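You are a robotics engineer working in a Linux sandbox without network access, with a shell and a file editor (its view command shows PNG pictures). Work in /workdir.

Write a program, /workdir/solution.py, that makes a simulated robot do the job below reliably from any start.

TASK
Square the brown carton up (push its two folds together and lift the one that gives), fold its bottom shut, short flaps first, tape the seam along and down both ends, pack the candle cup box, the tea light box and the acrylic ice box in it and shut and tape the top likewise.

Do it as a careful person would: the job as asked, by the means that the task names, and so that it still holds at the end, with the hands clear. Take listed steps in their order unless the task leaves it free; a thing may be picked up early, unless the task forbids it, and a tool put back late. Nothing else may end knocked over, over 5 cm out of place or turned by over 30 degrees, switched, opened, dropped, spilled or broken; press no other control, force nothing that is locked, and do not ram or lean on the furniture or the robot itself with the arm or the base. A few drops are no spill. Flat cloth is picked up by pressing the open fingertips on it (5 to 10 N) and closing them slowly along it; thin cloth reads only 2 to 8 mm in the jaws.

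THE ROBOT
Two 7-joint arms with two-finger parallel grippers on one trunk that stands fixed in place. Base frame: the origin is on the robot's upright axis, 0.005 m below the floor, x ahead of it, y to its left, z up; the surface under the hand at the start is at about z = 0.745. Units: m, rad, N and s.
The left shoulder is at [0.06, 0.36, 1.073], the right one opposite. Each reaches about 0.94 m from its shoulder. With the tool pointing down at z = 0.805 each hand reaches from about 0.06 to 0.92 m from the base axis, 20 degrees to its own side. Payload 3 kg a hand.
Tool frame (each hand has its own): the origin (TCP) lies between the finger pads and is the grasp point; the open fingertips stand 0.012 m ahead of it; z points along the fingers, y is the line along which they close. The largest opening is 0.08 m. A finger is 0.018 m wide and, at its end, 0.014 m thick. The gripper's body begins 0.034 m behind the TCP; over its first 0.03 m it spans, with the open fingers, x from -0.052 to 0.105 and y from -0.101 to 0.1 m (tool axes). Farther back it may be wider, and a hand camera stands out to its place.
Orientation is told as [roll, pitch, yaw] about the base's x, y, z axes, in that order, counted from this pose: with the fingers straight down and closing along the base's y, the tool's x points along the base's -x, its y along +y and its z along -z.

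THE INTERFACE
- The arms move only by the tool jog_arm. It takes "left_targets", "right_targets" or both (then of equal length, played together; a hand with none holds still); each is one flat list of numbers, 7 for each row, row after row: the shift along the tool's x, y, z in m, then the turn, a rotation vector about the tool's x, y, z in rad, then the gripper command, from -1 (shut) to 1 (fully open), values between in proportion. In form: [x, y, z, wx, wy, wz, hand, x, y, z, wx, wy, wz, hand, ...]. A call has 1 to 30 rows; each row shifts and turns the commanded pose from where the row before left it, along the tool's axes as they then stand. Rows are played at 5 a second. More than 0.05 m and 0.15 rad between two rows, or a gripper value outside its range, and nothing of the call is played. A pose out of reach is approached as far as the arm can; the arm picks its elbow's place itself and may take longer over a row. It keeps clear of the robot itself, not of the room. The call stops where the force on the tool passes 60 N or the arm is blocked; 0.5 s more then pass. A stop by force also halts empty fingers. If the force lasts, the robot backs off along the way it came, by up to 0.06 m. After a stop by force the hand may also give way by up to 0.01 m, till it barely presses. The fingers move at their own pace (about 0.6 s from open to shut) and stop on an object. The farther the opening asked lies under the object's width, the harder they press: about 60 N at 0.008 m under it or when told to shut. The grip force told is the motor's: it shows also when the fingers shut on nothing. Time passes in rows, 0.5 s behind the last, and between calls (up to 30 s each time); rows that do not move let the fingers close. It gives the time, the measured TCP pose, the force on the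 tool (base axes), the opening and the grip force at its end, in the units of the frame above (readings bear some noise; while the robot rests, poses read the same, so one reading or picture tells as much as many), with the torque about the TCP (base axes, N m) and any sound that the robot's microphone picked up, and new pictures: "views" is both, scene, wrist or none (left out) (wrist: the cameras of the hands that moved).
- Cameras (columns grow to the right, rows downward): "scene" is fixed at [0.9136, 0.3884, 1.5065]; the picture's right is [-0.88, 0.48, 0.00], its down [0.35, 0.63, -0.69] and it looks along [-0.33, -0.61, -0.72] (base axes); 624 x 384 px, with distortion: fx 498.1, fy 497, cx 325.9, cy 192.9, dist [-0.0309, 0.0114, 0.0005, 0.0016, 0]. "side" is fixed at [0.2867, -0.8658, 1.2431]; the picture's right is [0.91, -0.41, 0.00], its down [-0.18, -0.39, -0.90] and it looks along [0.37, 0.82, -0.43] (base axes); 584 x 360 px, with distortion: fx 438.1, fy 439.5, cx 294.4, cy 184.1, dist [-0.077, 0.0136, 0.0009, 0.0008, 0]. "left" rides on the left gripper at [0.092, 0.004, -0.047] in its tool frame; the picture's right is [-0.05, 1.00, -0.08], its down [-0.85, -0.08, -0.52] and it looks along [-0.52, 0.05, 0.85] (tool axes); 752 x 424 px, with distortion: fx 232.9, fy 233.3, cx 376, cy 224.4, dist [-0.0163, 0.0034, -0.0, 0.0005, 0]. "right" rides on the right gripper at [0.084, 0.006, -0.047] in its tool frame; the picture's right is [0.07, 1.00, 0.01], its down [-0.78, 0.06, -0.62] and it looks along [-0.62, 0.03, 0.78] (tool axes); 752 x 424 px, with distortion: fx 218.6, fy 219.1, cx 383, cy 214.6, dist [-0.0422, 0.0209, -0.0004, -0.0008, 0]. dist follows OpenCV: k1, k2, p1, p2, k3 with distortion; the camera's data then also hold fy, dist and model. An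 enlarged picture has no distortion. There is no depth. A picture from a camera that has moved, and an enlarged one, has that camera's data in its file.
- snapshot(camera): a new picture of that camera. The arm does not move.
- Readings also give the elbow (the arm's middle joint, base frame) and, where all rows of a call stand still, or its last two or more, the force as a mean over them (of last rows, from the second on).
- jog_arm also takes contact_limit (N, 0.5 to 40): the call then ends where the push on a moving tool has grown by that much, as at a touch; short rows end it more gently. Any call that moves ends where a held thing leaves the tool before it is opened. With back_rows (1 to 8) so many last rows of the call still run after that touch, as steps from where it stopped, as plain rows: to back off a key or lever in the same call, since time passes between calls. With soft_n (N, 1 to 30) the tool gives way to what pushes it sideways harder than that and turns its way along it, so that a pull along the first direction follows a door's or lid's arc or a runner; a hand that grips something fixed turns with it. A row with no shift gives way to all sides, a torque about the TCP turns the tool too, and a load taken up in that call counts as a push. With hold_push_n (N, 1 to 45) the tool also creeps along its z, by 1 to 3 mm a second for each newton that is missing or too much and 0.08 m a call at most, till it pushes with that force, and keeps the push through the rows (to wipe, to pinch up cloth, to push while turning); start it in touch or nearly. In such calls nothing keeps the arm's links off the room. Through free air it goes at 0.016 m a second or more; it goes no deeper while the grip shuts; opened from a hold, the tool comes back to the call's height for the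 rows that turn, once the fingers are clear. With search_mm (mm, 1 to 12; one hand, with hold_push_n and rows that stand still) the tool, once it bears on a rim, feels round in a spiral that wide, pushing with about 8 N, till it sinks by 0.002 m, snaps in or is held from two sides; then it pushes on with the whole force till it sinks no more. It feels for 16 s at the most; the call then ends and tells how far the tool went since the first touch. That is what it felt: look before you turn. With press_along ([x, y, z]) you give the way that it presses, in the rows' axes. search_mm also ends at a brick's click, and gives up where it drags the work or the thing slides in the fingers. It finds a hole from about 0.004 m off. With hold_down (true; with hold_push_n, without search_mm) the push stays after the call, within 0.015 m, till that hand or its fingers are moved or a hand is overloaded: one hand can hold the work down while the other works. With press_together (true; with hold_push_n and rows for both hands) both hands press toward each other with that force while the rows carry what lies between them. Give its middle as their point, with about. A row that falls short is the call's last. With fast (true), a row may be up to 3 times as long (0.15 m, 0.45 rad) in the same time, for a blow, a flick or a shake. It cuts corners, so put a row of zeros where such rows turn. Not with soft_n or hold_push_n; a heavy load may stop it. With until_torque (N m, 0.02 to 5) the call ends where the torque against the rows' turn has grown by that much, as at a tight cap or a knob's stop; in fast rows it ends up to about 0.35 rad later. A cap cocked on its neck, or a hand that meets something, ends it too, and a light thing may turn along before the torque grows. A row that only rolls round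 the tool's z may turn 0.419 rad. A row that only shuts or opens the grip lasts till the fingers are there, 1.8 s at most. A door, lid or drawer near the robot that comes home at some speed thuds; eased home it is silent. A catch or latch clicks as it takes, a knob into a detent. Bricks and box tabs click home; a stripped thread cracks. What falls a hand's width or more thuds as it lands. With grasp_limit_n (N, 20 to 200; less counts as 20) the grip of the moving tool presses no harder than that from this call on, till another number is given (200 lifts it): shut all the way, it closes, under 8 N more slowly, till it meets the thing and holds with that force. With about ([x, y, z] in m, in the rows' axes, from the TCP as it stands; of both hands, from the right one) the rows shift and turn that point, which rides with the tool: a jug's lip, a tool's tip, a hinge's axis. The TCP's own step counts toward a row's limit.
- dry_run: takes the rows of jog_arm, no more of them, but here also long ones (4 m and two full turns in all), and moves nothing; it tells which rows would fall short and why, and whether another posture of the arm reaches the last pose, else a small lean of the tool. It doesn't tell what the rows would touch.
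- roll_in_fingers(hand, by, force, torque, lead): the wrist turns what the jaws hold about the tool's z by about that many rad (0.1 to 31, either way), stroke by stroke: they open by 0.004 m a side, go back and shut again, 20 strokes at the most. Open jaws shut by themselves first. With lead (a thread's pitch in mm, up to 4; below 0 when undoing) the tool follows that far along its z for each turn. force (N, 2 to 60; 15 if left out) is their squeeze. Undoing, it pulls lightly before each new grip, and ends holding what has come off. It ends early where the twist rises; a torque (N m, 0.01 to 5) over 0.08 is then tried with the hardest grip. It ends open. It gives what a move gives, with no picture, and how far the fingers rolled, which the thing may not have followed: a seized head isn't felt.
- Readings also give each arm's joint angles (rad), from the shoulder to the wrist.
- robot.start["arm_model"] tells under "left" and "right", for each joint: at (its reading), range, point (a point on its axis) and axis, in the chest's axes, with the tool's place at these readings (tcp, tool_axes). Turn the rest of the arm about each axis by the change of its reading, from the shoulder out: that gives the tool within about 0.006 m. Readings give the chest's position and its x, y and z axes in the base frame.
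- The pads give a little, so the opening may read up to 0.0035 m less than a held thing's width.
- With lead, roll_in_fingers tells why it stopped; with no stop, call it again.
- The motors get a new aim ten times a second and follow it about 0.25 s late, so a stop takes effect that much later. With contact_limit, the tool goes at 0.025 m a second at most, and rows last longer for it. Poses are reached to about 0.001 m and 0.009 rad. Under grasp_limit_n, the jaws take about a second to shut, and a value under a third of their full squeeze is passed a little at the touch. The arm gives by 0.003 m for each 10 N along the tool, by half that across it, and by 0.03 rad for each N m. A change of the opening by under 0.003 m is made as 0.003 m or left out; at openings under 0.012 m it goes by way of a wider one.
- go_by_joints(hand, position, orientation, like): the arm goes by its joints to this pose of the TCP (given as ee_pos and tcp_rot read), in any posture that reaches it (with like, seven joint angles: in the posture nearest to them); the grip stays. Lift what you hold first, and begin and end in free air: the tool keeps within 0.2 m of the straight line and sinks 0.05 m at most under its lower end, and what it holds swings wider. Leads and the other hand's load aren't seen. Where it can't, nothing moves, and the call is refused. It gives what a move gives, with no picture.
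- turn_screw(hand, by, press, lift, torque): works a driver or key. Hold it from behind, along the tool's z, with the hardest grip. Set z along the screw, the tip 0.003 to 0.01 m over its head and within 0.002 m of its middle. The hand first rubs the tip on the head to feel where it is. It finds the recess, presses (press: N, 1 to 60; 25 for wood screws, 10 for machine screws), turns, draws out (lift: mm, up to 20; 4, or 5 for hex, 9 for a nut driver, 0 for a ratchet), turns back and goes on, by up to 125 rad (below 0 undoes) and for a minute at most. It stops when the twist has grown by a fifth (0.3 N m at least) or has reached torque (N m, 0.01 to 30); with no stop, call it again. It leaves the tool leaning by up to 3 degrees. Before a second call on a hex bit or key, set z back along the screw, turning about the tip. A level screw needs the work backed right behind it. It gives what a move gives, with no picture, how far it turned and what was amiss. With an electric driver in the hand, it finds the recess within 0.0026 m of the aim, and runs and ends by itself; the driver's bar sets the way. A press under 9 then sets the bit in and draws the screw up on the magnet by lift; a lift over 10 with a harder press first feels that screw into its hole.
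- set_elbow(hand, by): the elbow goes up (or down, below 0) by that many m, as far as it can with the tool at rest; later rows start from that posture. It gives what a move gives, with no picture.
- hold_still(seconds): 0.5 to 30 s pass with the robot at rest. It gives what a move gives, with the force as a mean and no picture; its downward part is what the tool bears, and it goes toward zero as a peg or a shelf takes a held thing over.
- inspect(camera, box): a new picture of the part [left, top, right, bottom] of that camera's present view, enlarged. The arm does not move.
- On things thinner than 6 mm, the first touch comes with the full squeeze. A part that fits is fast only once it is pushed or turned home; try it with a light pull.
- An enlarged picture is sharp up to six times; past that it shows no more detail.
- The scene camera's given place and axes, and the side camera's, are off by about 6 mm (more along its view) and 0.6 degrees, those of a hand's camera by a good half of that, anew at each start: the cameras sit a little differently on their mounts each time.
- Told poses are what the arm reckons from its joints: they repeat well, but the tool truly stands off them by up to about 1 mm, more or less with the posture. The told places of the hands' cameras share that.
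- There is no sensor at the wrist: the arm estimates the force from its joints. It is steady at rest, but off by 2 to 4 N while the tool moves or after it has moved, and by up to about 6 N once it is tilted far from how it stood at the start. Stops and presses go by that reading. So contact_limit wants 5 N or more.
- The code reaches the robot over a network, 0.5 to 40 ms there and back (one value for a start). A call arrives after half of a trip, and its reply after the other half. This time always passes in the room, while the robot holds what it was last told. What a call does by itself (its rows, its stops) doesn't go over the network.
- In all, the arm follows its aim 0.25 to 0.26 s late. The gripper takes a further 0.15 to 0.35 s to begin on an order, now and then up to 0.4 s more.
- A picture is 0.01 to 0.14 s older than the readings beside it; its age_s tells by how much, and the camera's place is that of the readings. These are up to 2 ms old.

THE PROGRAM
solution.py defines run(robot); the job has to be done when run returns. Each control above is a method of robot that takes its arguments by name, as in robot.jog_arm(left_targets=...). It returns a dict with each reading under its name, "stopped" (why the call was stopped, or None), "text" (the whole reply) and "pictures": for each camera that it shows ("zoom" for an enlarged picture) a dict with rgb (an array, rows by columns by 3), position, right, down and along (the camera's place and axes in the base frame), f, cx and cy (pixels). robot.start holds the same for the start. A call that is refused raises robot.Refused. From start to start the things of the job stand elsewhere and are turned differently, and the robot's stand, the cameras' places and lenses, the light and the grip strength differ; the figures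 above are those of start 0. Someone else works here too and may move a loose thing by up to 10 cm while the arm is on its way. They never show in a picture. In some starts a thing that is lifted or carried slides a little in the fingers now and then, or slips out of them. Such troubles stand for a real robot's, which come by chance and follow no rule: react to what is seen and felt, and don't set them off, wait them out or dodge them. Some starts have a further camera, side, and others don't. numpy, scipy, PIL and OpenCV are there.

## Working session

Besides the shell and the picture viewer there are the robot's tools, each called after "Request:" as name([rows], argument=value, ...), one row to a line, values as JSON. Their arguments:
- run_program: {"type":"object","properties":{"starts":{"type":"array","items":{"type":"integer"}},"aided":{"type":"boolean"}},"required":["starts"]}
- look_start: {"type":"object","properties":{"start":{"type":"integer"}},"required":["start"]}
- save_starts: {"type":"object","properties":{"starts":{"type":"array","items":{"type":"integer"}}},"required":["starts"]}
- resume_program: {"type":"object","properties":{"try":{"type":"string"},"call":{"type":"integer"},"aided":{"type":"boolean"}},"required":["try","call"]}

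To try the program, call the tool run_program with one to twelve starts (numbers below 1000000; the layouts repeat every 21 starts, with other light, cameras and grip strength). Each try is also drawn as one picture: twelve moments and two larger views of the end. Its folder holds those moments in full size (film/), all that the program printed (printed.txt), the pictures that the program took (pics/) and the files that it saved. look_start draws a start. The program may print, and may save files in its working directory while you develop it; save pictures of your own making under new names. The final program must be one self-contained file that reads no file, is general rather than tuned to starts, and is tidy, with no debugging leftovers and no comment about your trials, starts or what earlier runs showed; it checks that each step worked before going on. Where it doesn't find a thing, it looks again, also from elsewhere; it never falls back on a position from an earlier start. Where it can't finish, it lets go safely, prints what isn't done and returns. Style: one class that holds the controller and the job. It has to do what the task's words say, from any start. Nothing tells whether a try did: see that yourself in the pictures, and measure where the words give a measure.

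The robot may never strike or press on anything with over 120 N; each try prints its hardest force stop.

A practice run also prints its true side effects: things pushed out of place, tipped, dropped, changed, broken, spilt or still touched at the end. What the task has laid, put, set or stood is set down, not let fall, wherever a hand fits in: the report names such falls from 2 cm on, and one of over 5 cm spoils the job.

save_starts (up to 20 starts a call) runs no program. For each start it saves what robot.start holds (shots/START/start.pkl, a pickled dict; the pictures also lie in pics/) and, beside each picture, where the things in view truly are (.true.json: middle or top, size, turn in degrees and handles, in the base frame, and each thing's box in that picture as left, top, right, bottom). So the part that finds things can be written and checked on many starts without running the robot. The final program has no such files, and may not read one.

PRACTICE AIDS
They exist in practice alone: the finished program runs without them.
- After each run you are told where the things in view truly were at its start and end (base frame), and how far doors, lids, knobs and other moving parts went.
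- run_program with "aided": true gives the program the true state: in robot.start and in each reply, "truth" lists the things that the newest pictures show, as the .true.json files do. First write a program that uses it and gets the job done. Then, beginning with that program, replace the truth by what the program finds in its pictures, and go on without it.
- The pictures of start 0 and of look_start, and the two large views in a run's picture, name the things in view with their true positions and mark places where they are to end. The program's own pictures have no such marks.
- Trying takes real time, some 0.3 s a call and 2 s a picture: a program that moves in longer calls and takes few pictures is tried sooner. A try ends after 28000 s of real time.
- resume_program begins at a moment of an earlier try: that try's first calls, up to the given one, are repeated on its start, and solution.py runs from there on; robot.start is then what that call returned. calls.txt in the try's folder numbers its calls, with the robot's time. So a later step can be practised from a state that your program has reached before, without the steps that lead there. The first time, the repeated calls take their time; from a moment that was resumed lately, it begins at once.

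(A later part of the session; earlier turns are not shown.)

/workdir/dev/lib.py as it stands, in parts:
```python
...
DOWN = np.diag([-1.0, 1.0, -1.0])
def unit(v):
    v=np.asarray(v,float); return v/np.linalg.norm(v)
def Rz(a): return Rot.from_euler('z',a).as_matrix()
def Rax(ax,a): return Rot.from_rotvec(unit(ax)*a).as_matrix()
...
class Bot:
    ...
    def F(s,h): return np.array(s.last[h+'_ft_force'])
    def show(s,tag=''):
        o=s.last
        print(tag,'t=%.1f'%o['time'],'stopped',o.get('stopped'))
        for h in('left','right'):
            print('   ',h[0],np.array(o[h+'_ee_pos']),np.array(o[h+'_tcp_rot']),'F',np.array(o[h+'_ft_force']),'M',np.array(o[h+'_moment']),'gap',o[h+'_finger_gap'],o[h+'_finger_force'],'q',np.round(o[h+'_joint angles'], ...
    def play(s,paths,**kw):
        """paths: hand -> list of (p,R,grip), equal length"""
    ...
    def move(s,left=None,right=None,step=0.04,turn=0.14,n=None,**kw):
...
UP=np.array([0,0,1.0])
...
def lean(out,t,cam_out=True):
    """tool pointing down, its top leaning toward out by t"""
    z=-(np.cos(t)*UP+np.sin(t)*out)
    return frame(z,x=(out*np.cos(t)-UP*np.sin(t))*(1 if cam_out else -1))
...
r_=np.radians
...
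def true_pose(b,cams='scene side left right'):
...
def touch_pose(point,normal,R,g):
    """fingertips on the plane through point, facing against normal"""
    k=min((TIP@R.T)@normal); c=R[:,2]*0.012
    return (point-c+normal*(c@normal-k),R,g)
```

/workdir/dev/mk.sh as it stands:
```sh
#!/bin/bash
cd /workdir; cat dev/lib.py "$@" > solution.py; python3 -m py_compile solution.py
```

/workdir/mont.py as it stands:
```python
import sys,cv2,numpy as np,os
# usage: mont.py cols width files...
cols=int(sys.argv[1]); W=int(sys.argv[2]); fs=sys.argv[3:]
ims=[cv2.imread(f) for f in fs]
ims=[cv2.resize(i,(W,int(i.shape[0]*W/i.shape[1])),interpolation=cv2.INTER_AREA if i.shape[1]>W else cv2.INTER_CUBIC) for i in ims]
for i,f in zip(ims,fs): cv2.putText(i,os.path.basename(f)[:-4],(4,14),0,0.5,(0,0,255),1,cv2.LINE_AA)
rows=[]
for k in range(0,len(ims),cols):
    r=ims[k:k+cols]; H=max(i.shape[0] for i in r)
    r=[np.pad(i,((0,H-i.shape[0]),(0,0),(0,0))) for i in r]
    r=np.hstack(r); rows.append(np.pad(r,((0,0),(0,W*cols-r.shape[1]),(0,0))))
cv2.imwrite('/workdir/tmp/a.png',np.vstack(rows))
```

```bash
cd /workdir && cat dev/kin.py dev/ikt.py dev/vt.py && cat dev/e17.py dev/e11.py
```

```text
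import numpy as np
from scipy.spatial.transform import Rotation as Rot
class Arm:
    def __init__(s,start,h):
        m=start['arm_model'][h]
        s.q0=np.array(m['at']); s.ax=np.array(m['axis']); s.ax/=np.linalg.norm(s.ax,axis=1)[:,None]
        C=np.array(start['chest axes']).T; o=np.array(start['chest position'])
        s.ax=s.ax@C.T; s.pt=np.array(m['point'])@C.T+o; s.tcp=C@np.array(m['tcp'])+o
        s.R=Rot.from_matrix(C@np.array(m['tool_axes']).T).as_matrix(); s.lo,s.hi=np.array(m['range']).T
    def fk(s,q):
        R=np.eye(3); t=np.zeros(3); A=[];P=[]
        S=Rot.from_rotvec(s.ax*(np.asarray(q)-s.q0)[:,None]).as_matrix()
        for i in range(7):
            A.append(R@s.ax[i]); P.append(R@s.pt[i]+t)
            t=t+R@(s.pt[i]-S[i]@s.pt[i]); R=R@S[i]
        return R@s.tcp+t,R@s.R,np.array(A),np.array(P)
    def ik(s,p,R,q,it=60,null=0.1):
        q=np.array(q,float); mid=(s.lo+s.hi)/2; half=(s.hi-s.lo)/2
        for k in range(it):
            pp,RR,A,P=s.fk(q)
            e=np.r_[p-pp,0.3*Rot.from_matrix(R@RR.T).as_rotvec()]
            J=np.vstack([np.cross(A,pp-P).T,0.3*A.T])
            Ji=J.T@np.linalg.inv(J@J.T+1e-4*np.eye(6))
            u=(q-mid)/half
            g=-null*u**5*(k<it-8)
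            dq=Ji@e+(np.eye(7)-Ji@J)@g
            dq*=min(1,0.3/(np.abs(dq).max()+1e-9))
            q=np.clip(q+dq,s.lo,s.hi)
            if np.abs(dq).max()<2e-4: break
        pp,RR,_,_=s.fk(q)
        return q,np.linalg.norm(p-pp)+0.3*Rot.from_matrix(R@RR.T).magnitude()
    def margin(s,q): return np.minimum(q-s.lo,s.hi-q).min()
    def best(s,p,R,n=12,seed=0):
        rng=np.random.default_rng(seed); out=[]
        for i in range(n):
            q,e=s.ik(p,R,s.q0+(rng.normal(size=7)*0.8 if i else 0))
            if e<1e-3: out.append((s.margin(q),q))
        return sorted(out,key=lambda a:-a[0])
import sys,pickle; sys.path.insert(0,'dev')
from lib import *; from kin import *
s=pickle.load(open('shots/0/start.pkl','rb'))
ARM={'left':Arm(s,'left'),'right':Arm(s,'right')}
def track(h,poses,q=None,verbose=True):
    A=ARM[h]; q=A.q0 if q is None else q; p0,R0,_,_=A.fk(q); worst=9; Q=[]
    for p,R in poses:
        w=Rot.from_matrix(R0.T@R).as_rotvec(); n=int(max(np.linalg.norm(p-p0)/0.04,np.linalg.norm(w)/0.15))+1
        for k in range(1,n+1):
            q,e=A.ik(p0+(p-p0)*k/n,R0@Rot.from_rotvec(w*k/n).as_matrix(),q,it=14)
            worst=min(worst,A.margin(q) if e<2e-3 else -e)
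        p0,R0=p,R; Q.append(q)
    return worst,Q
import json,cv2,numpy as np
np.set_printoptions(precision=4,suppress=True,linewidth=200)
def load(f):
    f=f.replace('.png','').replace('.json','')
    p=json.load(open(f+'.json'))
    for k in('position','right','down','along','dist'):
        if k in p: p[k]=np.array(p[k],float)
    p['rgb']=cv2.imread(f+'.png')[:,:,::-1].copy(); return p
def rays(p,uv):
    uv=np.atleast_2d(np.array(uv,float))
    K=np.array([[p['f'],0,p['cx']],[0,p.get('fy',p['f']),p['cy']],[0,0,1]])
    xy=cv2.undistortPoints(uv[:,None],K,p.get('dist',np.zeros(5)))[:,0]
    d=p['along']+xy[:,:1]*p['right']+xy[:,1:]*p['down']; return d/np.linalg.norm(d,axis=1)[:,None]
def onz(p,uv,z):
    d=rays(p,uv); return p['position']+d*((z-p['position'][2])/d[:,2])[:,None]
def tri(obs):
    A=np.zeros((3,3)); b=np.zeros(3)
    for p,uv in obs:
        d=rays(p,uv)[0]; M=np.eye(3)-np.outer(d,d); A+=M; b+=M@p['position']
    return np.linalg.solve(A,b)
def project(pic,P):
    P=np.atleast_2d(np.asarray(P,float))-pic['position']
    z=P@pic['along']; x=P@pic['right']/z; y=P@pic['down']/z
    d=pic.get('dist')
    if d is not None:
        r2=x*x+y*y; k=1+d[0]*r2+d[1]*r2*r2
        x,y=x*k+2*d[2]*x*y+d[3]*(r2+2*x*x), y*k+d[2]*(r2+2*y*y)+2*d[3]*x*y
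    return np.stack([pic['cx']+pic['f']*x,pic['cy']+pic.get('fy',pic['f'])*y],-1)
def ortho(p,o,u,v,ru,rv,res):
    U,V=np.meshgrid(np.arange(ru[0],ru[1],res),np.arange(rv[1],rv[0],-res))
    P=np.array(o)+U.reshape(-1,1)*u+V.reshape(-1,1)*v
    uv=project(p,P).reshape(U.shape+(2,)).astype(np.float32)
    return cv2.remap(p['rgb'],uv[...,0],uv[...,1],cv2.INTER_LINEAR)
def grid(im,ru,rv,res,step=0.02):
    im=im.copy()
    for a in np.arange(np.ceil(ru[0]/step)*step,ru[1],step):
        x=int(round((a-ru[0])/res)); im[:,min(x,im.shape[1]-1)]=im[:,min(x,im.shape[1]-1)]//2+np.array([0,60,120],np.uint8); cv2.putText(im,'%d'%round(a*1000),(x+2,12),0,0.4,(0,0,255),1)
    for a in np.arange(np.ceil(rv[0]/step)*step,rv[1],step):
        y=int(round((rv[1]-a)/res)); y=min(y,im.shape[0]-1); im[y]=im[y]//2+np.array([0,60,120],np.uint8); cv2.putText(im,'%d'%round(a*1000),(2,y-2),0,0.4,(0,0,255),1)
    return im
ROLLER=np.array([-0.1807,-0.0327,0.0])
def run(robot):
    b=Bot(robot); b.quiet=True
    b.move(left=(b.cmd['left'][0]+[0.06,0,0],),step=0.01); print(b.F('left'))
    mid,C,th0,fl=true_pose(b,'scene side')
    S=unit([C[0,0],C[1,0],0]); S*=np.sign(S[0]); N=np.cross(UP,S)
    def at(x,z,a):
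        R=gun_R(N,-UP,r_(a)); return (mid+S*x+UP*z-R@ROLLER,R)
    cur=[0.13,0.007,10]
    def go(x,z,a,step=0.008):
        c=np.array(cur); t=np.array([x,z,a]); n=int(max(np.hypot(*(t-c)[:2])/step,abs(t-c)[2]/5))+1
        b.play({'right':[at(*(c+(t-c)*k/n))+(-1.0,) for k in range(1,n+1)]}); cur[:]=t
        p,R=b.pose('right'); q=p+R@ROLLER-mid
        print(x,z,a,'| %.4f %.4f'%(q@S,q[2]),b.F('right'))
        assert not b.short and np.linalg.norm(b.F('right'))<30
    b.move(right=([0.6,-0.42,1.05],DOWN)); b.move(right=([0.6,-0.3,1.1],at(0,0,-70)[1])); b.move(right=at(0.14,0.1,10))
    b.move(right=at(*cur))
    go(0.115,0.007,10); go(0.104,0.007,10,0.004); go(0.104,0.048,10); go(0.104,0.066,10,0.005); go(0.091,0.069,10,0.005); go(0.089,0.0635,10,0.003)
    go(-0.005,0.0635,10)
    b.move(left=(b.cmd['left'][0]+UP*0.06,),step=0.02)
    RL=lean(N,r_(15)); tip=np.array([0,0,0.012]); P=lambda h: tcp_for(RL,mid+S*0.06+UP*(0.0538+h+0.002),tip)
    b.move(left=(b.cmd['left'][0]+N*0.2+UP*0.03,RL,-0.3))
    go(-0.088,0.062,-45)
    b.move(left=(P(0.08)+N*0.12,)); b.move(left=(P(0.03),)); b.move(left=(P(-0.005),),step=0.01); print(b.F('left'))
    go(-0.097,0.061,-52,0.004); go(-0.117,0.064,-62,0.005); go(-0.117,0.041,-65); go(-0.106,0.041,-65,0.004);  go(-0.106,0.005,-65)
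    zoom(b,'side',mid+UP*0.03-S*0.09,0.08)
    for a in(-50,-42,-36,-30,-24):
        go(-0.107,0.005,a)
        if 'snap' in b.last['text'] or np.linalg.norm(b.F('right'))>15: break
    zoom(b,'side',mid+UP*0.03-S*0.09,0.08)
    go(-0.13,0.01,cur[2]); b.move(left=(b.cmd['left'][0]+UP*0.1+N*0.2,)); go(-0.13,0.15,-10,0.03)
    zoom(b,'side',mid+UP*0.03,0.1); zoom(b,'scene',mid+UP*0.03,0.1); true_pose(b,'scene side')
def run(robot):
    b=Bot(robot)
    mid,C,th0,fl=true_pose(b,'scene side')
    S=unit([C[0,0],C[1,0],0]); N=np.cross(UP,S)
    if N[1]<0: N=-N
    def st(tag):
        b.move(left=(None,),n=3); print(tag,b.F('left'),b.F('right'),end=''); true_pose(b,'scene side')
    A=lambda *a: push_pose(mid,N,B_/2,0.0503,*a); Bq=lambda *a: push_pose(mid,-N,B_/2,0.0503,*a)
    p=A(-25,0.055,30)
    b.move(left=(p[0]+UP*0.08,p[1],0.3)); b.move(left=p)
    R=frame(-UP,x=-N); P=lambda h: mid-N*0.032+UP*(0.046+0.0035+h+0.012)
    b.move(right=(P(0.12),R,1.0)); b.move(right=(P(0.04),)); b.move(right=(P(-0.032),),step=0.01); st('hold')
    for a,h in[((0,0.058,32),-0.032),((20,0.055,35),-0.032),((33,0.052,38),-0.032),((45,0.05,40),-0.012),((70,0.042,42),-0.006),((92,0.035,42),-0.006),((98,0.035,42),-0.006)]:
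        o=b.move(left=A(*a),right=(P(h),),step=0.008)
        if a[0]in(20,33,45,98): st(a)
        if o['stopped']: return
    b.move(right=(P(0.12),),step=0.02); st('out')
    p=Bq(-25,0.055,30)
    b.move(right=(p[0]+UP*0.09,p[1],0.3)); b.move(right=p)
    for a in[(0,0.058,32),(20,0.055,35),(45,0.048,38),(70,0.04,38),(92,0.035,38),(98,0.035,38)]:
        o=b.move(right=Bq(*a),step=0.008)
        if a[0]in(20,45,98): st(a)
        if o['stopped']: return
    b.move(left=A(60,0.04,40),right=Bq(60,0.04,38),step=0.008)
    b.move(left=(b.cmd['left'][0]+UP*0.1+N*0.05,),right=(b.cmd['right'][0]+UP*0.1-N*0.05,),step=0.02); st('free')
```

```bash
cd /workdir && cat runs/038_start0/calls.txt | tail -22 | cut -c1-150; cat runs/038_start0/printed.txt | cut -c1-250 | head -30
cat > dev/e19.py <<'EOF'
def run(robot):
    b=Bot(robot)
    mid,C,th0,fl=true_pose(b,'scene side')
    S=unit([C[0,0],C[1,0],0]); S*=np.sign(S[0]); N=np.cross(UP,S); z0=mid[2]-0.119
    def both(h,al,sq):
        c=np.r_[mid[:2],z0+h]
        RL=lean(N,r_(65),False)
        RR=Rax(N,r_(al))@lean(-N,r_(50+65*al/180))
        return dict(left=touch_pose(c+N*(0.0693-sq),N,RL,-0.9),right=touch_pose(c-N*(0.0693-sq),-N,RR,1.0))
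    def st(t):
        b.move(left=(None,),n=3); print(t,b.F('left'),b.F('right'),end=''); return true_pose(b,'scene side')
    st('free')
    for sq in(0,0.002,0.004,0.006):
        b.move(**both(0.099,0,sq),step=0.006); st(sq)
    b.move(**both(0.12,0,sq),step=0.015); m=st('lift')[0]
    if m[2]<mid[2]+0.01: return
    b.move(**both(0.165,0,sq),step=0.015); st('lift')
    for a0 in(0,60,120):
        Ps=[both(0.165,a,sq) for a in np.linspace(a0,a0+60,11)[1:]]
        b.play({h:[p[h] for p in Ps] for h in('left','right')}); m=st(a0+60)[0]
        if b.short or m[2]<mid[2]+0.01: return
EOF
dev/mk.sh dev/e19.py
```

```text
278 249.0 s jog_arm
279 252.3 s jog_arm
280 253.4 s jog_arm
281 255.1 s jog_arm
282 256.2 s jog_arm
283 257.7 s jog_arm
284 260.2 s jog_arm
285 260.2 s snapshot
286 260.2 s snapshot
287 262.8 s jog_arm
288 262.8 s snapshot
289 262.8 s snapshot
290 265.3 s jog_arm
291 265.3 s snapshot
292 265.3 s snapshot
293 266.2 s jog_arm
294 266.2 s snapshot
295 266.2 s snapshot
296 267.3 s jog_arm
297 268.8 s jog_arm
298 268.8 s snapshot
299 268.8 s snapshot
   th 87.1 bb=90 fb=90 lb=90 rb=90 bt=1 lt=-1 rt=-1 mid [ 0.602 -0.078  0.864] yaw 1 T [-0. -0. -1.] err 0.001
 t=253.4 stopped None
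    l [0.5992 0.0358 0.8488] [0.009 1.135 1.597] F [ 0.2  0.1 -0.2] M [ 0.34 -0.29  0.09] gap 0.0045 0.2 q [-0.56  0.96  1.    2.05  0.98  0.44  0.79]
    r [ 0.6043 -0.1921  0.851 ] [ 0.003 -0.872  1.592] F [0.1 1.2 1.5] M [-0.15  0.19 -0.07] gap 0.08 0.1 q [-1.1   1.2   1.18  2.19 -0.4   0.52 -1.42]
[ 0.   7.2 -0.6] [ 0.9 -7.1  0.4]
[ 0.6  4.3 -1.3] [ 1.7 -5.   4.8]   th 87.1 bb=90 fb=90 lb=90 rb=90 bt=1 ft=-1 lt=-1 rt=-1 mid [ 0.608 -0.08   0.865] yaw 8 T [-0.    0.02 -1.  ] err 0.001
[0.  4.5 0.6] [ 0.7 -5.7 -2.6]   th 87.1 bb=90 fb=90 lb=90 rb=90 bt=1 lt=-1 rt=-1 mid [ 0.59  -0.08   0.866] yaw -8 T [-0.    0.02 -1.  ] err 0.001
[3.  2.1 3. ] [-7.3 -1.2 38. ]   th 87.1 bb=90 fb=90 lb=90 rb=90 bt=2 ft=-1 lt=-1 rt=-1 mid [ 0.583 -0.081  0.867] yaw -12 T [-0.03  0.01 -1.  ] err 0.001
STOP stopped in row 2 (right hand): the force on the tool passed its limit at 92 N (the reading
 t=266.2 stopped stopped in row 2 (right hand): the force on the tool passed its limit at 92 N (the readings are from after the stop); the commanded pose is now the measured one
    l [0.6006 0.0037 0.9124] [0.01  1.138 1.595] F [0.7 2.2 0.5] M [ 0.49 -0.15 -0.11] gap 0.0045 0.1 q [-0.55  0.86  1.09  2.05  0.99  0.43  0.91]
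    r [ 0.6057 -0.161   0.9255] [ 0.251  1.138 -1.311] F [ 0.3 -2.9  3.6] M [-0.09  0.46  0.26] gap 0.08 0.4 q [-0.94  0.76  1.12  2.18  0.82  0.69  0.81]
   th 87.1 bb=90 fb=90 lb=90 rb=90 lt=-1 rt=-1 mid [ 0.588 -0.083  0.864] yaw -12 T [ 0.  0. -1.] err 0.001
STOP stopped in row 4 (right hand): the force on the tool passed its limit at 90 N (the reading
   th 87.1 bb=90 fb=90 lb=90 rb=90 lt=-1 rt=-1 mid [ 0.59  -0.085  0.864] yaw -13 T [ 0. -0. -1.] err 0.001
```

Request:
resume_program(try="038", call=280, aided=true)

```text
refused: try: one of 027_start0, 028_start0, 029_start0, 030_start0, 031_start0, 032_start0, 033_start0, 034_start0, 035_start0, 036_start0, 037_start0, 038_start0
```

Request:
resume_program(try="038_start0", call=280, aided=true)

```text
start 0: the program ran to its end; ended at 265 s after 25 calls; force stops 0; side effects: carton is still touched; carton back is still touched; picture: runs/039_start0/film.png
truly, at the start (base frame, m): brown carton middle [0.578, -0.151, 0.747], turned -114.0 degrees; candle cup box middle [0.765, 0.006, 0.766], turned -137.0 degrees; brown carton inside top [0.537, -0.133, 0.816], turned -114.0 degrees; tea light box middle [0.529, 0.085, 0.764], turned 107.0 degrees; acrylic ice box middle [0.431, 0.057, 0.765], turned -87.0 degrees; brown carton back top flap middle [0.601, -0.309, 0.755], turned to 0.0 degrees (shut 90.0, open 0.0); brown carton right top flap middle [0.587, -0.333, 0.749], turned to -0.0 degrees (shut 90.0, open 0.0); brown carton back wall middle [0.523, -0.275, 0.755], turned to 178.0 degrees (shut 90.0, open 0.0); brown carton right wall middle [0.512, -0.3, 0.749], turned to 2.0 degrees (shut 90.0, open 0.0); red tape gun middle [0.661, -0.464, 0.774], turned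 61.0 degrees; brown carton front top flap middle [0.655, -0.185, 0.747], turned to 0.0 degrees (shut 90.0, open 0.0); brown carton left top flap middle [0.663, -0.158, 0.753], turned to 0.0 degrees (shut 90.0, open 0.0); brown carton back bottom flap middle [0.445, -0.241, 0.755], turned to 0.0 degrees (shut 90.0, open 0.0); brown carton left wall middle [0.589, -0.126, 0.753], turned to 2.0 degrees (shut 90.0, open 0.0); brown carton right bottom flap middle [0.438, -0.267, 0.749], turned to -0.0 degrees (shut 90.0, open 0.0); brown carton front bottom flap middle [0.5, -0.117, 0.747], turned to 0.0 degrees (shut 90.0, open 0.0)
truly, at the end (base frame, m): brown carton middle [0.601, -0.147, 0.864], turned 1.0 degrees; candle cup box middle [0.765, 0.006, 0.766], turned -137.0 degrees; brown carton inside top [0.599, -0.078, 0.909], turned 1.0 degrees; tea light box middle [0.529, 0.085, 0.764], turned 107.0 degrees; acrylic ice box middle [0.403, 0.075, 0.765], turned -115.0 degrees; brown carton back wall middle [0.605, -0.008, 0.864], turned to 92.9 degrees (shut 90.0, open 0.0); brown carton front bottom flap middle [0.6, -0.112, 0.914], turned to 90.3 degrees (shut 90.0, open 0.0); brown carton back bottom flap middle [0.605, -0.043, 0.914], turned to 90.3 degrees (shut 90.0, open 0.0); brown carton back top flap middle [0.605, -0.009, 0.779], turned to 1.2 degrees (shut 90.0, open 0.0); brown carton front top flap middle [0.601, -0.147, 0.779], turned to -0.5 degrees (shut 90.0, open 0.0); brown carton right bottom flap middle [0.665, -0.075, 0.911], turned to 90.0 degrees (shut 90.0, open 0.0); brown carton left bottom flap middle [0.54, -0.08, 0.911], turned to 90.0 degrees (shut 90.0, open 0.0); brown carton right wall middle [0.699, -0.076, 0.864], turned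 to 87.1 degrees (shut 90.0, open 0.0); brown carton left wall middle [0.506, -0.079, 0.864], turned to 87.1 degrees (shut 90.0, open 0.0); brown carton right top flap middle [0.7, -0.076, 0.783], turned to -0.8 degrees (shut 90.0, open 0.0); brown carton left top flap middle [0.505, -0.079, 0.783], turned to -1.1 degrees (shut 90.0, open 0.0)
truly, parts that move: brown carton back top flap turns from 90 (shut) to 0 (open) degrees: 0 at the start, 0 to 1.4 on the way, 1.2 at the end; brown carton right top flap turns from 90 (shut) to 0 (open) degrees: -0 at the start, -0.8 to -0 on the way, -0.8 at the end; brown carton back wall turns from 90 (shut) to 0 (open) degrees: 178 at the start, 92.9 to 178 on the way, 92.9 at the end; brown carton right wall turns from 90 (shut) to 0 (open) degrees: 2 at the start, 2 to 87.1 on the way, 87.1 at the end; brown carton front top flap turns from 90 (shut) to 0 (open) degrees: 0 at the start, -0.5 to 0 on the way, -0.5 at the end; brown carton left top flap turns from 90 (shut) to 0 (open) degrees: 0 at the start, -1.1 to 0 on the way, -1.1 at the end; brown carton back bottom flap turns from 90 (shut) to 0 (open) degrees: 0 at the start, 0 to 90.4 on the way, 90.3 at the end; brown carton left wall turns from 90 (shut) to 0 (open) degrees: 2 at the start, 2 to 87.1 on the way, 87.1 at the end
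   th 87.1 bb=90 fb=90 lb=90 rb=90 bt=1 lt=-1 rt=-1 mid [ 0.603 -0.078  0.864] yaw 1 T [ 0. -0. -1.] err 0.001
free [ 0.3  0.  -0.3] [0.  1.4 1.4]   th 87.1 bb=90 fb=90 lb=90 rb=90 bt=1 lt=-1 rt=-1 mid [ 0.603 -0.078  0.864] yaw 1 T [ 0. -0. -1.] err 0.001
0 [1.1 3.8 0.3] [ 0.4 -4.5  1.4]   th 87.1 bb=90 fb=90 lb=90 rb=90 bt=1 lt=-1 rt=-1 mid [ 0.603 -0.078  0.864] yaw 1 T [ 0.  0. -1.] err 0.001
0.002 [1.2 6.9 0. ] [ 0.4 -8.2  1.3]   th 87.1 bb=90 fb=90 lb=90 rb=90 bt=1 lt=-1 rt=-1 mid [ 0.603 -0.078  0.864] yaw 1 T [ 0.  0. -1.] err 0.001
0.004 [ 0.7 11.5 -0.2] [  0.2 -11.7   1.5]   th 87.1 bb=90 fb=90 lb=90 rb=90 bt=1 lt=-1 rt=-1 mid [ 0.603 -0.077  0.864] yaw 1 T [ 0.  0. -1.] err 0.001
0.006 [ 0.  15.4  0.3] [  0.4 -16.    1.7]   th 87.1 bb=90 fb=90 lb=90 rb=90 bt=1 lt=-1 rt=-1 mid [ 0.603 -0.078  0.864] yaw 1 T [ 0.  0. -1.] err 0.001
lift [ 0.1 15.8  0.3] [  0.3 -15.9   0.2]   th 87.1 bb=90 fb=90 lb=90 rb=90 bt=1 lt=-1 rt=-1 mid [ 0.603 -0.077  0.864] yaw 1 T [ 0. -0. -1.] err 0.001
```

```bash
cd /workdir && ls runs/039_start0/pics | tail -8; python3 mont.py 2 700 $(ls runs/039_start0/pics/*.png | tail -4)
```

```text
347_scene.json
347_scene.png
348_side.json
348_side.png
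351_scene.json
351_scene.png
352_side.json
352_side.png
```

View /workdir/tmp/a.png

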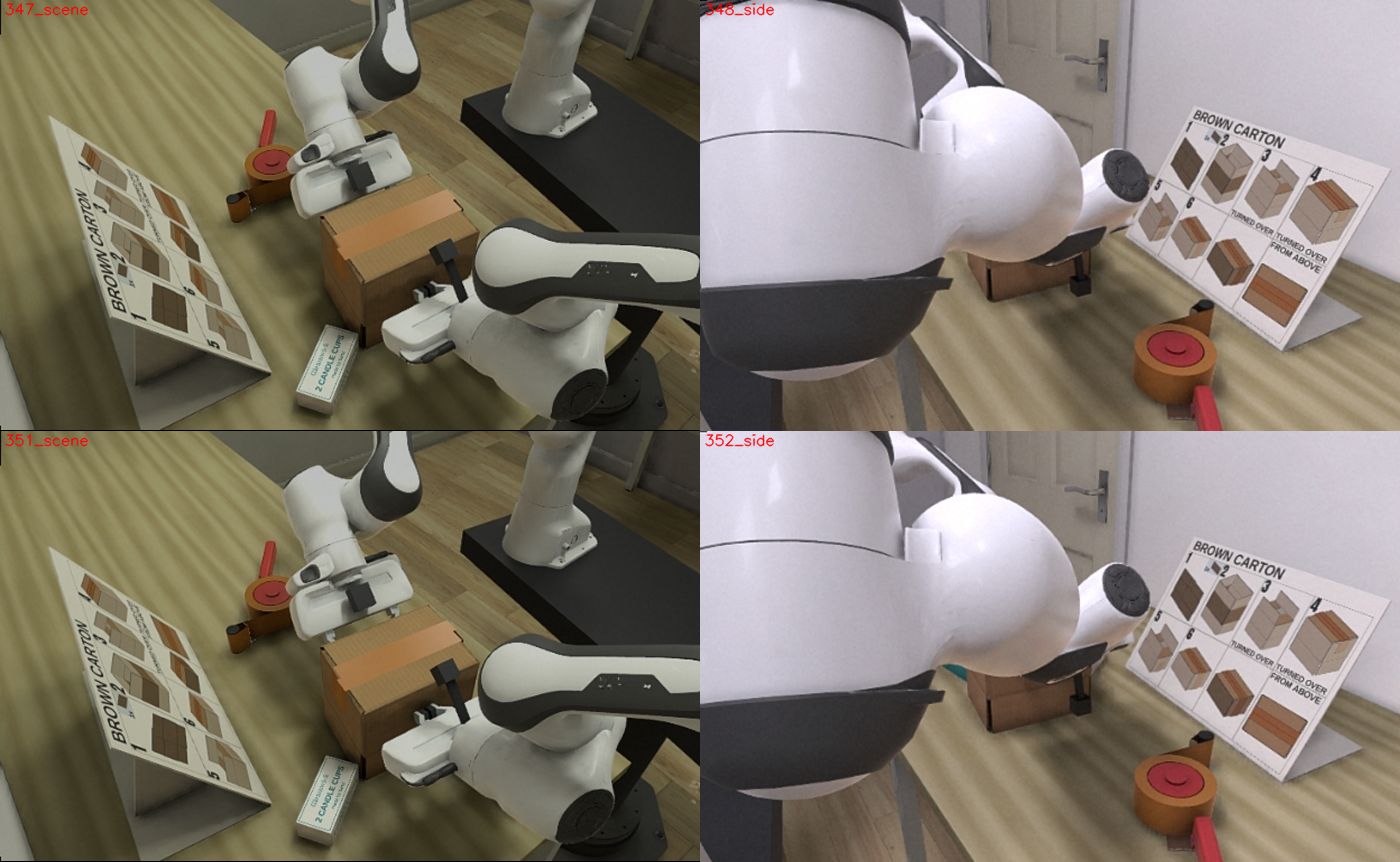

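```bash
cd /workdir && cat > dev/e19.py <<'EOF'
def run(robot):
    b=Bot(robot)
    mid,C,th0,fl=true_pose(b,'scene side')
    S=unit([C[0,0],C[1,0],0]); S*=np.sign(S[0]); N=np.cross(UP,S); z0=mid[2]-0.119
    def both(h,sq,lam,dx=0):
        c=np.r_[mid[:2],z0+h]+S*dx
        RL=lean(N,r_(lam),False)
        RR=lean(-N,r_(lam))
        return dict(left=touch_pose(c+N*(0.071-sq),N,RL,-0.9),right=touch_pose(c-N*(0.071-sq),-N,RR,1.0))
    def st(t):
        b.move(left=(None,),n=3); print(t,b.F('left'),b.F('right'),end=''); return true_pose(b,'scene')
    for lam in(65,75,82,90):
        b.move(**both(0.125,-0.01,lam),step=0.01)
        b.move(**both(0.125,0.004,lam),step=0.006); st(lam)
        b.move(**both(0.125,0.004,lam,0.01),step=0.005); st('x')
        b.move(**both(0.125,0.004,lam),step=0.005)
        b.move(**both(0.14,0.004,lam),step=0.005); st('up')
        b.move(**both(0.125,0.004,lam),step=0.005)
        b.move(**both(0.125,-0.01,lam),step=0.01)
EOF
dev/mk.sh dev/e19.py
```

```text
(no output)
```

Request:
resume_program(try="038_start0", call=280, aided=true)

```text
start 0: the program ran to its end; ended at 296 s after 54 calls; force stops 0; side effects: none; picture: runs/040_start0/film.png
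truly, at the start (base frame, m): brown carton middle [0.578, -0.151, 0.747], turned -114.0 degrees; candle cup box middle [0.765, 0.006, 0.766], turned -137.0 degrees; brown carton inside top [0.537, -0.133, 0.816], turned -114.0 degrees; tea light box middle [0.529, 0.085, 0.764], turned 107.0 degrees; acrylic ice box middle [0.431, 0.057, 0.765], turned -87.0 degrees; brown carton back top flap middle [0.601, -0.309, 0.755], turned to 0.0 degrees (shut 90.0, open 0.0); brown carton right top flap middle [0.587, -0.333, 0.749], turned to -0.0 degrees (shut 90.0, open 0.0); brown carton back wall middle [0.523, -0.275, 0.755], turned to 178.0 degrees (shut 90.0, open 0.0); brown carton right wall middle [0.512, -0.3, 0.749], turned to 2.0 degrees (shut 90.0, open 0.0); red tape gun middle [0.661, -0.464, 0.774], turned 61.0 degrees; brown carton front top flap middle [0.655, -0.185, 0.747], turned to 0.0 degrees (shut 90.0, open 0.0); brown carton left top flap middle [0.663, -0.158, 0.753], turned to 0.0 degrees (shut 90.0, open 0.0); brown carton back bottom flap middle [0.445, -0.241, 0.755], turned to 0.0 degrees (shut 90.0, open 0.0); brown carton left wall middle [0.589, -0.126, 0.753], turned to 2.0 degrees (shut 90.0, open 0.0); brown carton right bottom flap middle [0.438, -0.267, 0.749], turned to -0.0 degrees (shut 90.0, open 0.0); brown carton front bottom flap middle [0.5, -0.117, 0.747], turned to 0.0 degrees (shut 90.0, open 0.0)
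truly, at the end (base frame, m): brown carton middle [0.603, -0.148, 0.864], turned 2.0 degrees; candle cup box middle [0.774, 0.007, 0.766], turned -135.0 degrees; brown carton inside top [0.601, -0.078, 0.909], turned 2.0 degrees; tea light box middle [0.529, 0.085, 0.764], turned 107.0 degrees; acrylic ice box middle [0.403, 0.075, 0.765], turned -115.0 degrees; brown carton back wall middle [0.605, -0.009, 0.864], turned to 92.9 degrees (shut 90.0, open 0.0); brown carton front bottom flap middle [0.602, -0.113, 0.914], turned to 90.2 degrees (shut 90.0, open 0.0); brown carton back bottom flap middle [0.606, -0.043, 0.914], turned to 90.3 degrees (shut 90.0, open 0.0); brown carton back top flap middle [0.605, -0.009, 0.779], turned to 0.9 degrees (shut 90.0, open 0.0); brown carton front top flap middle [0.603, -0.148, 0.779], turned to -0.3 degrees (shut 90.0, open 0.0); brown carton left bottom flap middle [0.541, -0.082, 0.911], turned to 89.9 degrees (shut 90.0, open 0.0); brown carton right bottom flap middle [0.666, -0.075, 0.911], turned to 89.9 degrees (shut 90.0, open 0.0); brown carton left wall middle [0.507, -0.081, 0.864], turned to 87.1 degrees (shut 90.0, open 0.0); brown carton right wall middle [0.701, -0.076, 0.864], turned to 87.1 degrees (shut 90.0, open 0.0); brown carton left top flap middle [0.506, -0.081, 0.783], turned to -1.1 degrees (shut 90.0, open 0.0); brown carton right top flap middle [0.701, -0.076, 0.783], turned to -0.1 degrees (shut 90.0, open 0.0)
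truly, parts that move: brown carton back top flap turns from 90 (shut) to 0 (open) degrees: 0 at the start, 0 to 1.8 on the way, 0.9 at the end; brown carton right top flap turns from 90 (shut) to 0 (open) degrees: -0 at the start, -0.8 to -0 on the way, -0.1 at the end; brown carton back wall turns from 90 (shut) to 0 (open) degrees: 178 at the start, 92.9 to 178 on the way, 92.9 at the end; brown carton right wall turns from 90 (shut) to 0 (open) degrees: 2 at the start, 2 to 87.1 on the way, 87.1 at the end; brown carton front top flap turns from 90 (shut) to 0 (open) degrees: 0 at the start, -0.5 to 0 on the way, -0.3 at the end; brown carton left top flap turns from 90 (shut) to 0 (open) degrees: 0 at the start, -1.1 to 0 on the way, -1.1 at the end; brown carton back bottom flap turns from 90 (shut) to 0 (open) degrees: 0 at the start, 0 to 90.4 on the way, 90.3 at the end; brown carton left wall turns from 90 (shut) to 0 (open) degrees: 2 at the start, 2 to 87.1 on the way, 87.1 at the end
   th 87.1 bb=90 fb=90 lb=90 rb=90 bt=1 lt=-1 rt=-1 mid [ 0.603 -0.078  0.864] yaw 1 T [ 0. -0. -1.] err 0.001
65 [-0.1  9.3 -0.6] [ 0.  -9.8 -0.2]   th 87.1 bb=90 fb=90 lb=90 rb=90 bt=1 lt=-1 rt=-1 mid [ 0.603 -0.078  0.864] yaw 1 T [ 0.  0. -1.] err 0.001
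x [ 0.2  7.2 -1.1] [-0.1 -8.5  0. ]   th 87.1 bb=90 fb=90 lb=90 rb=90 bt=1 lt=-1 rt=-1 mid [ 0.603 -0.078  0.864] yaw 1 T [ 0.  0. -1.] err 0.001
up [0.4 9.2 0.3] [ 0.  -8.   0.5]   th 87.1 bb=90 fb=90 lb=90 rb=90 bt=1 lt=-1 rt=-1 mid [ 0.603 -0.079  0.864] yaw 1 T [ 0. -0. -1.] err 0.001
75 [1.3 8.2 4. ] [-0.1 -8.5  1.5]   th 87.1 bb=90 fb=90 lb=90 rb=90 bt=1 lt=-1 mid [ 0.604 -0.079  0.864] yaw 2 T [ 0. -0. -1.] err 0.001
x [1.3 8.1 2.7] [-0.5 -6.4  0.6]   th 87.1 bb=90 fb=90 lb=90 rb=90 bt=1 lt=-1 mid [ 0.613 -0.078  0.864] yaw 1 T [-0. -0. -1.] err 0.001
up [ 0.4  7.7 -0.4] [ 0.  -7.1  0. ]   th 87.1 bb=90 fb=90 lb=90 rb=90 bt=1 lt=-1 mid [ 0.604 -0.078  0.878] yaw 1 T [-0.   -0.01 -1.  ] err 0.001
82 [-0.4  7.   1.7] [ 0.4 -8.6  0.5]   th 87.1 bb=90 fb=90 lb=90 rb=90 bt=1 lt=-1 mid [ 0.604 -0.079  0.864] yaw 2 T [-0.  0. -1.] err 0.001
x [-0.2  6.7  2. ] [-0.1 -7.8  0.5]   th 87.1 bb=90 fb=90 lb=90 rb=90 bt=1 lt=-1 mid [ 0.614 -0.078  0.864] yaw 1 T [-0. -0. -1.] err 0.001
up [ 2.   6.6 -1.5] [-0.9 -7.3 -0.5]   th 87.1 bb=90 fb=90 lb=90 rb=90 bt=1 lt=-1 mid [ 0.605 -0.078  0.878] yaw 1 T [-0. -0. -1.] err 0.001
90 [0.9 8.  1.8] [-0.3 -7.8  0.8]   th 87.1 bb=90 fb=90 lb=90 rb=90 bt=1 lt=-1 mid [ 0.605 -0.079  0.864] yaw 2 T [ 0. -0. -1.] err 0.001
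x [-0.3  6.7  3.2] [ 0.2 -8.2  0.9]   th 87.1 bb=90 fb=90 lb=90 rb=90 bt=1 lt=-1 mid [ 0.615 -0.078  0.864] yaw 2 T [ 0. -0. -1.] err 0.001
up [ 1.   7.5 -0.4] [-0.4 -8.8 -0.1]   th 87.1 bb=90 fb=90 lb=90 rb=90 bt=1 lt=-1 mid [ 0.605 -0.078  0.878] yaw 1 T [ 0.   -0.01 -1.  ] err 0.001
```

```bash
cd /workdir && cat > dev/e19.py <<'EOF'
def run(robot):
    b=Bot(robot)
    mid,C,th0,fl=true_pose(b,'scene side')
    S=unit([C[0,0],C[1,0],0]); S*=np.sign(S[0]); N=np.cross(UP,S); z0=mid[2]-0.119
    def both(h,al,sq):
        c=np.r_[mid[:2],z0+h]
        return {k:touch_pose(c+o*(0.071-sq),o,Rax(N,r_(al))@lean(o,r_(77+26*al/180)),1.0) for k,o in(('left',N),('right',-N))}
    def st(t):
        b.move(left=(None,),n=3); print(t,b.F('left'),b.F('right'),end=''); return true_pose(b,'scene side')
    P=both(0.11,0,-0.03)
    b.move(left=(P['left'][0]+UP*0.17+N*0.05,Rz(r_(-60))@DOWN),right=(P['right'][0]+UP*0.17-N*0.05,Rz(r_(60))@DOWN))
    b.move(**{h:(v[0]+UP*0.12,v[1],v[2]) for h,v in P.items()}); b.move(**P); b.show()
    sq=0.005
    b.move(**both(0.11,0,sq),step=0.008); st('sq')
    b.move(**both(0.17,0,sq),step=0.015); m=st('lift')[0]
    if m[2]<mid[2]+0.01: return
    for a0 in(0,60,120):
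        Ps=[both(0.17,a,sq) for a in np.linspace(a0,a0+60,11)[1:]]
        b.play({h:[p[h] for p in Ps] for h in('left','right')}); m=st(a0+60)[0]; b.show()
        if b.short: return
    b.move(**both(0.08,180,sq),step=0.015); st('low')
    b.move(**both(0.062,180,sq),step=0.005,contact_limit=8); st('down')
    b.move(**both(0.062,180,-0.03),step=0.012); b.move(**both(0.28,180,-0.06)); st('free')
EOF
dev/mk.sh dev/e19.py
```

```text
(no output)
```

Request:
resume_program(try="038_start0", call=275, aided=true)

```text
start 0: the program ran to its end; ended at 278 s after 38 calls; force stops 0; side effects: none; picture: runs/041_start0/film.png
truly, at the start (base frame, m): brown carton middle [0.578, -0.151, 0.747], turned -114.0 degrees; candle cup box middle [0.765, 0.006, 0.766], turned -137.0 degrees; brown carton inside top [0.537, -0.133, 0.816], turned -114.0 degrees; tea light box middle [0.529, 0.085, 0.764], turned 107.0 degrees; acrylic ice box middle [0.431, 0.057, 0.765], turned -87.0 degrees; brown carton back top flap middle [0.601, -0.309, 0.755], turned to 0.0 degrees (shut 90.0, open 0.0); brown carton right top flap middle [0.587, -0.333, 0.749], turned to -0.0 degrees (shut 90.0, open 0.0); brown carton back wall middle [0.523, -0.275, 0.755], turned to 178.0 degrees (shut 90.0, open 0.0); brown carton right wall middle [0.512, -0.3, 0.749], turned to 2.0 degrees (shut 90.0, open 0.0); red tape gun middle [0.661, -0.464, 0.774], turned 61.0 degrees; brown carton front top flap middle [0.655, -0.185, 0.747], turned to 0.0 degrees (shut 90.0, open 0.0); brown carton left top flap middle [0.663, -0.158, 0.753], turned to 0.0 degrees (shut 90.0, open 0.0); brown carton back bottom flap middle [0.445, -0.241, 0.755], turned to 0.0 degrees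 (shut 90.0, open 0.0); brown carton left wall middle [0.589, -0.126, 0.753], turned to 2.0 degrees (shut 90.0, open 0.0); brown carton right bottom flap middle [0.438, -0.267, 0.749], turned to -0.0 degrees (shut 90.0, open 0.0); brown carton front bottom flap middle [0.5, -0.117, 0.747], turned to 0.0 degrees (shut 90.0, open 0.0)
truly, at the end (base frame, m): brown carton middle [0.608, -0.147, 0.797], turned -179.0 degrees; candle cup box middle [0.765, 0.006, 0.766], turned -137.0 degrees; tea light box middle [0.529, 0.085, 0.764], turned 107.0 degrees; acrylic ice box middle [0.403, 0.075, 0.765], turned -115.0 degrees; brown carton front top flap middle [0.608, -0.147, 0.882], turned to -0.4 degrees (shut 90.0, open 0.0); brown carton back top flap middle [0.598, -0.009, 0.882], turned to 1.1 degrees (shut 90.0, open 0.0); brown carton right top flap middle [0.506, -0.08, 0.879], turned to -0.6 degrees (shut 90.0, open 0.0); brown carton left top flap middle [0.701, -0.075, 0.879], turned to -1.1 degrees (shut 90.0, open 0.0); brown carton back wall middle [0.598, -0.009, 0.797], turned to 92.9 degrees (shut 90.0, open 0.0); brown carton right wall middle [0.506, -0.08, 0.797], turned to 87.1 degrees (shut 90.0, open 0.0); brown carton left wall middle [0.7, -0.075, 0.797], turned to 87.1 degrees (shut 90.0, open 0.0); brown carton back bottom flap middle [0.599, -0.043, 0.747], turned to 90.3 degrees (shut 90.0, open 0.0); brown carton front bottom flap middle [0.607, -0.113, 0.747], turned to 90.3 degrees (shut 90.0, open 0.0); brown carton right bottom flap middle [0.541, -0.078, 0.751], turned to 90.0 degrees (shut 90.0, open 0.0); brown carton left bottom flap middle [0.666, -0.078, 0.751], turned to 90.0 degrees (shut 90.0, open 0.0); red tape gun middle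 [0.662, -0.466, 0.774], turned 61.0 degrees
truly, parts that move: brown carton back top flap turns from 90 (shut) to 0 (open) degrees: 0 at the start, 0 to 1.4 on the way, 1.1 at the end; brown carton right top flap turns from 90 (shut) to 0 (open) degrees: -0 at the start, -0.8 to -0 on the way, -0.6 at the end; brown carton back wall turns from 90 (shut) to 0 (open) degrees: 178 at the start, 92.9 to 178 on the way, 92.9 at the end; brown carton right wall turns from 90 (shut) to 0 (open) degrees: 2 at the start, 2 to 87.1 on the way, 87.1 at the end; brown carton front top flap turns from 90 (shut) to 0 (open) degrees: 0 at the start, -0.5 to 0 on the way, -0.4 at the end; brown carton left top flap turns from 90 (shut) to 0 (open) degrees: 0 at the start, -1.1 to 0 on the way, -1.1 at the end; brown carton back bottom flap turns from 90 (shut) to 0 (open) degrees: 0 at the start, 0 to 90.4 on the way, 90.3 at the end; brown carton left wall turns from 90 (shut) to 0 (open) degrees: 2 at the start, 2 to 87.1 on the way, 87.1 at the end
1
 t=251.9 stopped None
    l [0.5998 0.0363 0.8573] [-0.004 -1.344 -1.545] F [0.4 0.2 0.6] M [ 0.27 -0.18  0.11] gap 0.08 0.1 q [-0.88  1.59  1.24  2.11 -0.06  0.29 -1.77]
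    r [ 0.6054 -0.1924  0.8561] [ 0.    -1.344  1.594] F [-0.5  0.1  0.9] M [-0.05  0.06 -0.05] gap 0.08 0.0 q [-1.2   1.5   1.21  2.12 -0.06  0.65 -1.84]
sq [ 0.3 11.1 -0.7] [ -0.5 -10.9   1.3]   th 87.1 bb=90 fb=90 lb=90 rb=90 bt=1 lt=-1 mid [ 0.604 -0.079  0.864] yaw 1 T [-0.  0. -1.] err 0.001
lift [ 1.7 10.7 -0.4] [  0.9 -11.9  -0.1]   th 87.1 bb=90 fb=90 lb=90 rb=90 bt=1 lt=-1 mid [ 0.604 -0.078  0.924] yaw 1 T [ 0. -0. -1.] err 0.001
60 [ 1.2  9.8 -1.4] [-1.9 -9.9  1.8]   th 87.1 bb=90 fb=90 lb=90 rb=90 bt=1 lt=-1 mid [ 0.613 -0.078  0.919] yaw 2 T [-0.86 -0.03 -0.5 ] err 0.001
 t=260.8 stopped None
    l [0.6036 0.0058 0.9146] [-1.529 -0.523 -0.06 ] F [ 1.2  9.8 -1.4] M [ 0.34 -0.21  0.1 ] gap 0.08 0.0 q [-0.82  1.54  1.32  2.05  0.38  0.42 -1.04]
    r [ 0.6072 -0.1614  0.914 ] [ 1.532 -0.525  0.101] F [-1.9 -9.9  1.8] M [ 0.14  0.18 -0.2 ] gap 0.08 0.1 q [-1.12  1.38  1.24  2.08  0.37  0.78 -1.04]
120 [-0.6  8.6 -0.3] [  1.5 -11.4   0.6]   th 87.1 bb=90 fb=90 lb=90 rb=90 bt=1 lt=-1 mid [ 0.613 -0.078  0.909] yaw -179 T [-0.87 -0.03  0.5 ] err 0.001
 t=264.4 stopped None
    l [0.6011 0.0054 0.9147] [-1.525  0.522  0.11 ] F [-0.6  8.6 -0.3] M [ 0.5  -0.23 -0.11] gap 0.08 0.1 q [-0.8   1.43  1.32  2.08  0.84  0.33 -0.35]
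    r [ 0.6055 -0.1621  0.9139] [ 1.531  0.522 -0.066] F [  1.5 -11.4   0.6] M [0.11 0.16 0.17] gap 0.08 0.0 q [-1.09  1.19  1.19  2.15  0.76  0.72 -0.26]
180 [ 1.8  8.6 -0.5] [  0.9 -10.5  -0.8]   th 87.1 bb=90 fb=90 lb=90 rb=90 bt=1 lt=-1 mid [ 0.604 -0.079  0.904] yaw -179 T [ 0.   -0.01  1.  ] err 0.001
 t=268.1 stopped None
    l [0.6011 0.006  0.9172] [0.016 1.344 1.609] F [ 1.8  8.6 -0.5] M [ 0.28 -0.18 -0.49] gap 0.08 0.1 q [-0.66  1.03  1.17  2.05  1.05  0.48  0.74]
    r [ 0.6057 -0.1632  0.9166] [-0.003  1.344 -1.553] F [  0.9 -10.5  -0.8] M [0.1  0.17 0.13] gap 0.08 0.1 q [-0.92  0.86  1.05  2.12  0.9   0.84  0.79]
low [-0.3  7.5  0.2] [ 0.4 -8.9  1.9]   th 87.1 bb=90 fb=90 lb=90 rb=90 bt=1 lt=-1 mid [ 0.604 -0.078  0.814] yaw -179 T [-0.   -0.01  1.  ] err 0.001
down [ 0.  10.6  2.5] [  0.5 -10.    8.6]   th 87.1 bb=90 fb=90 lb=90 rb=90 bt=1 lt=-1 mid [ 0.604 -0.078  0.797] yaw -179 T [0. 0. 1.] err 0.001
free [ 1.2 -0.4  0.6] [ 0.2 -0.4  0.2]   th 87.1 bb=90 fb=90 lb=90 rb=90 bt=1 lt=-1 mid [ 0.603 -0.078  0.797] yaw -179 T [-0.  0.  1.] err 0.001
```

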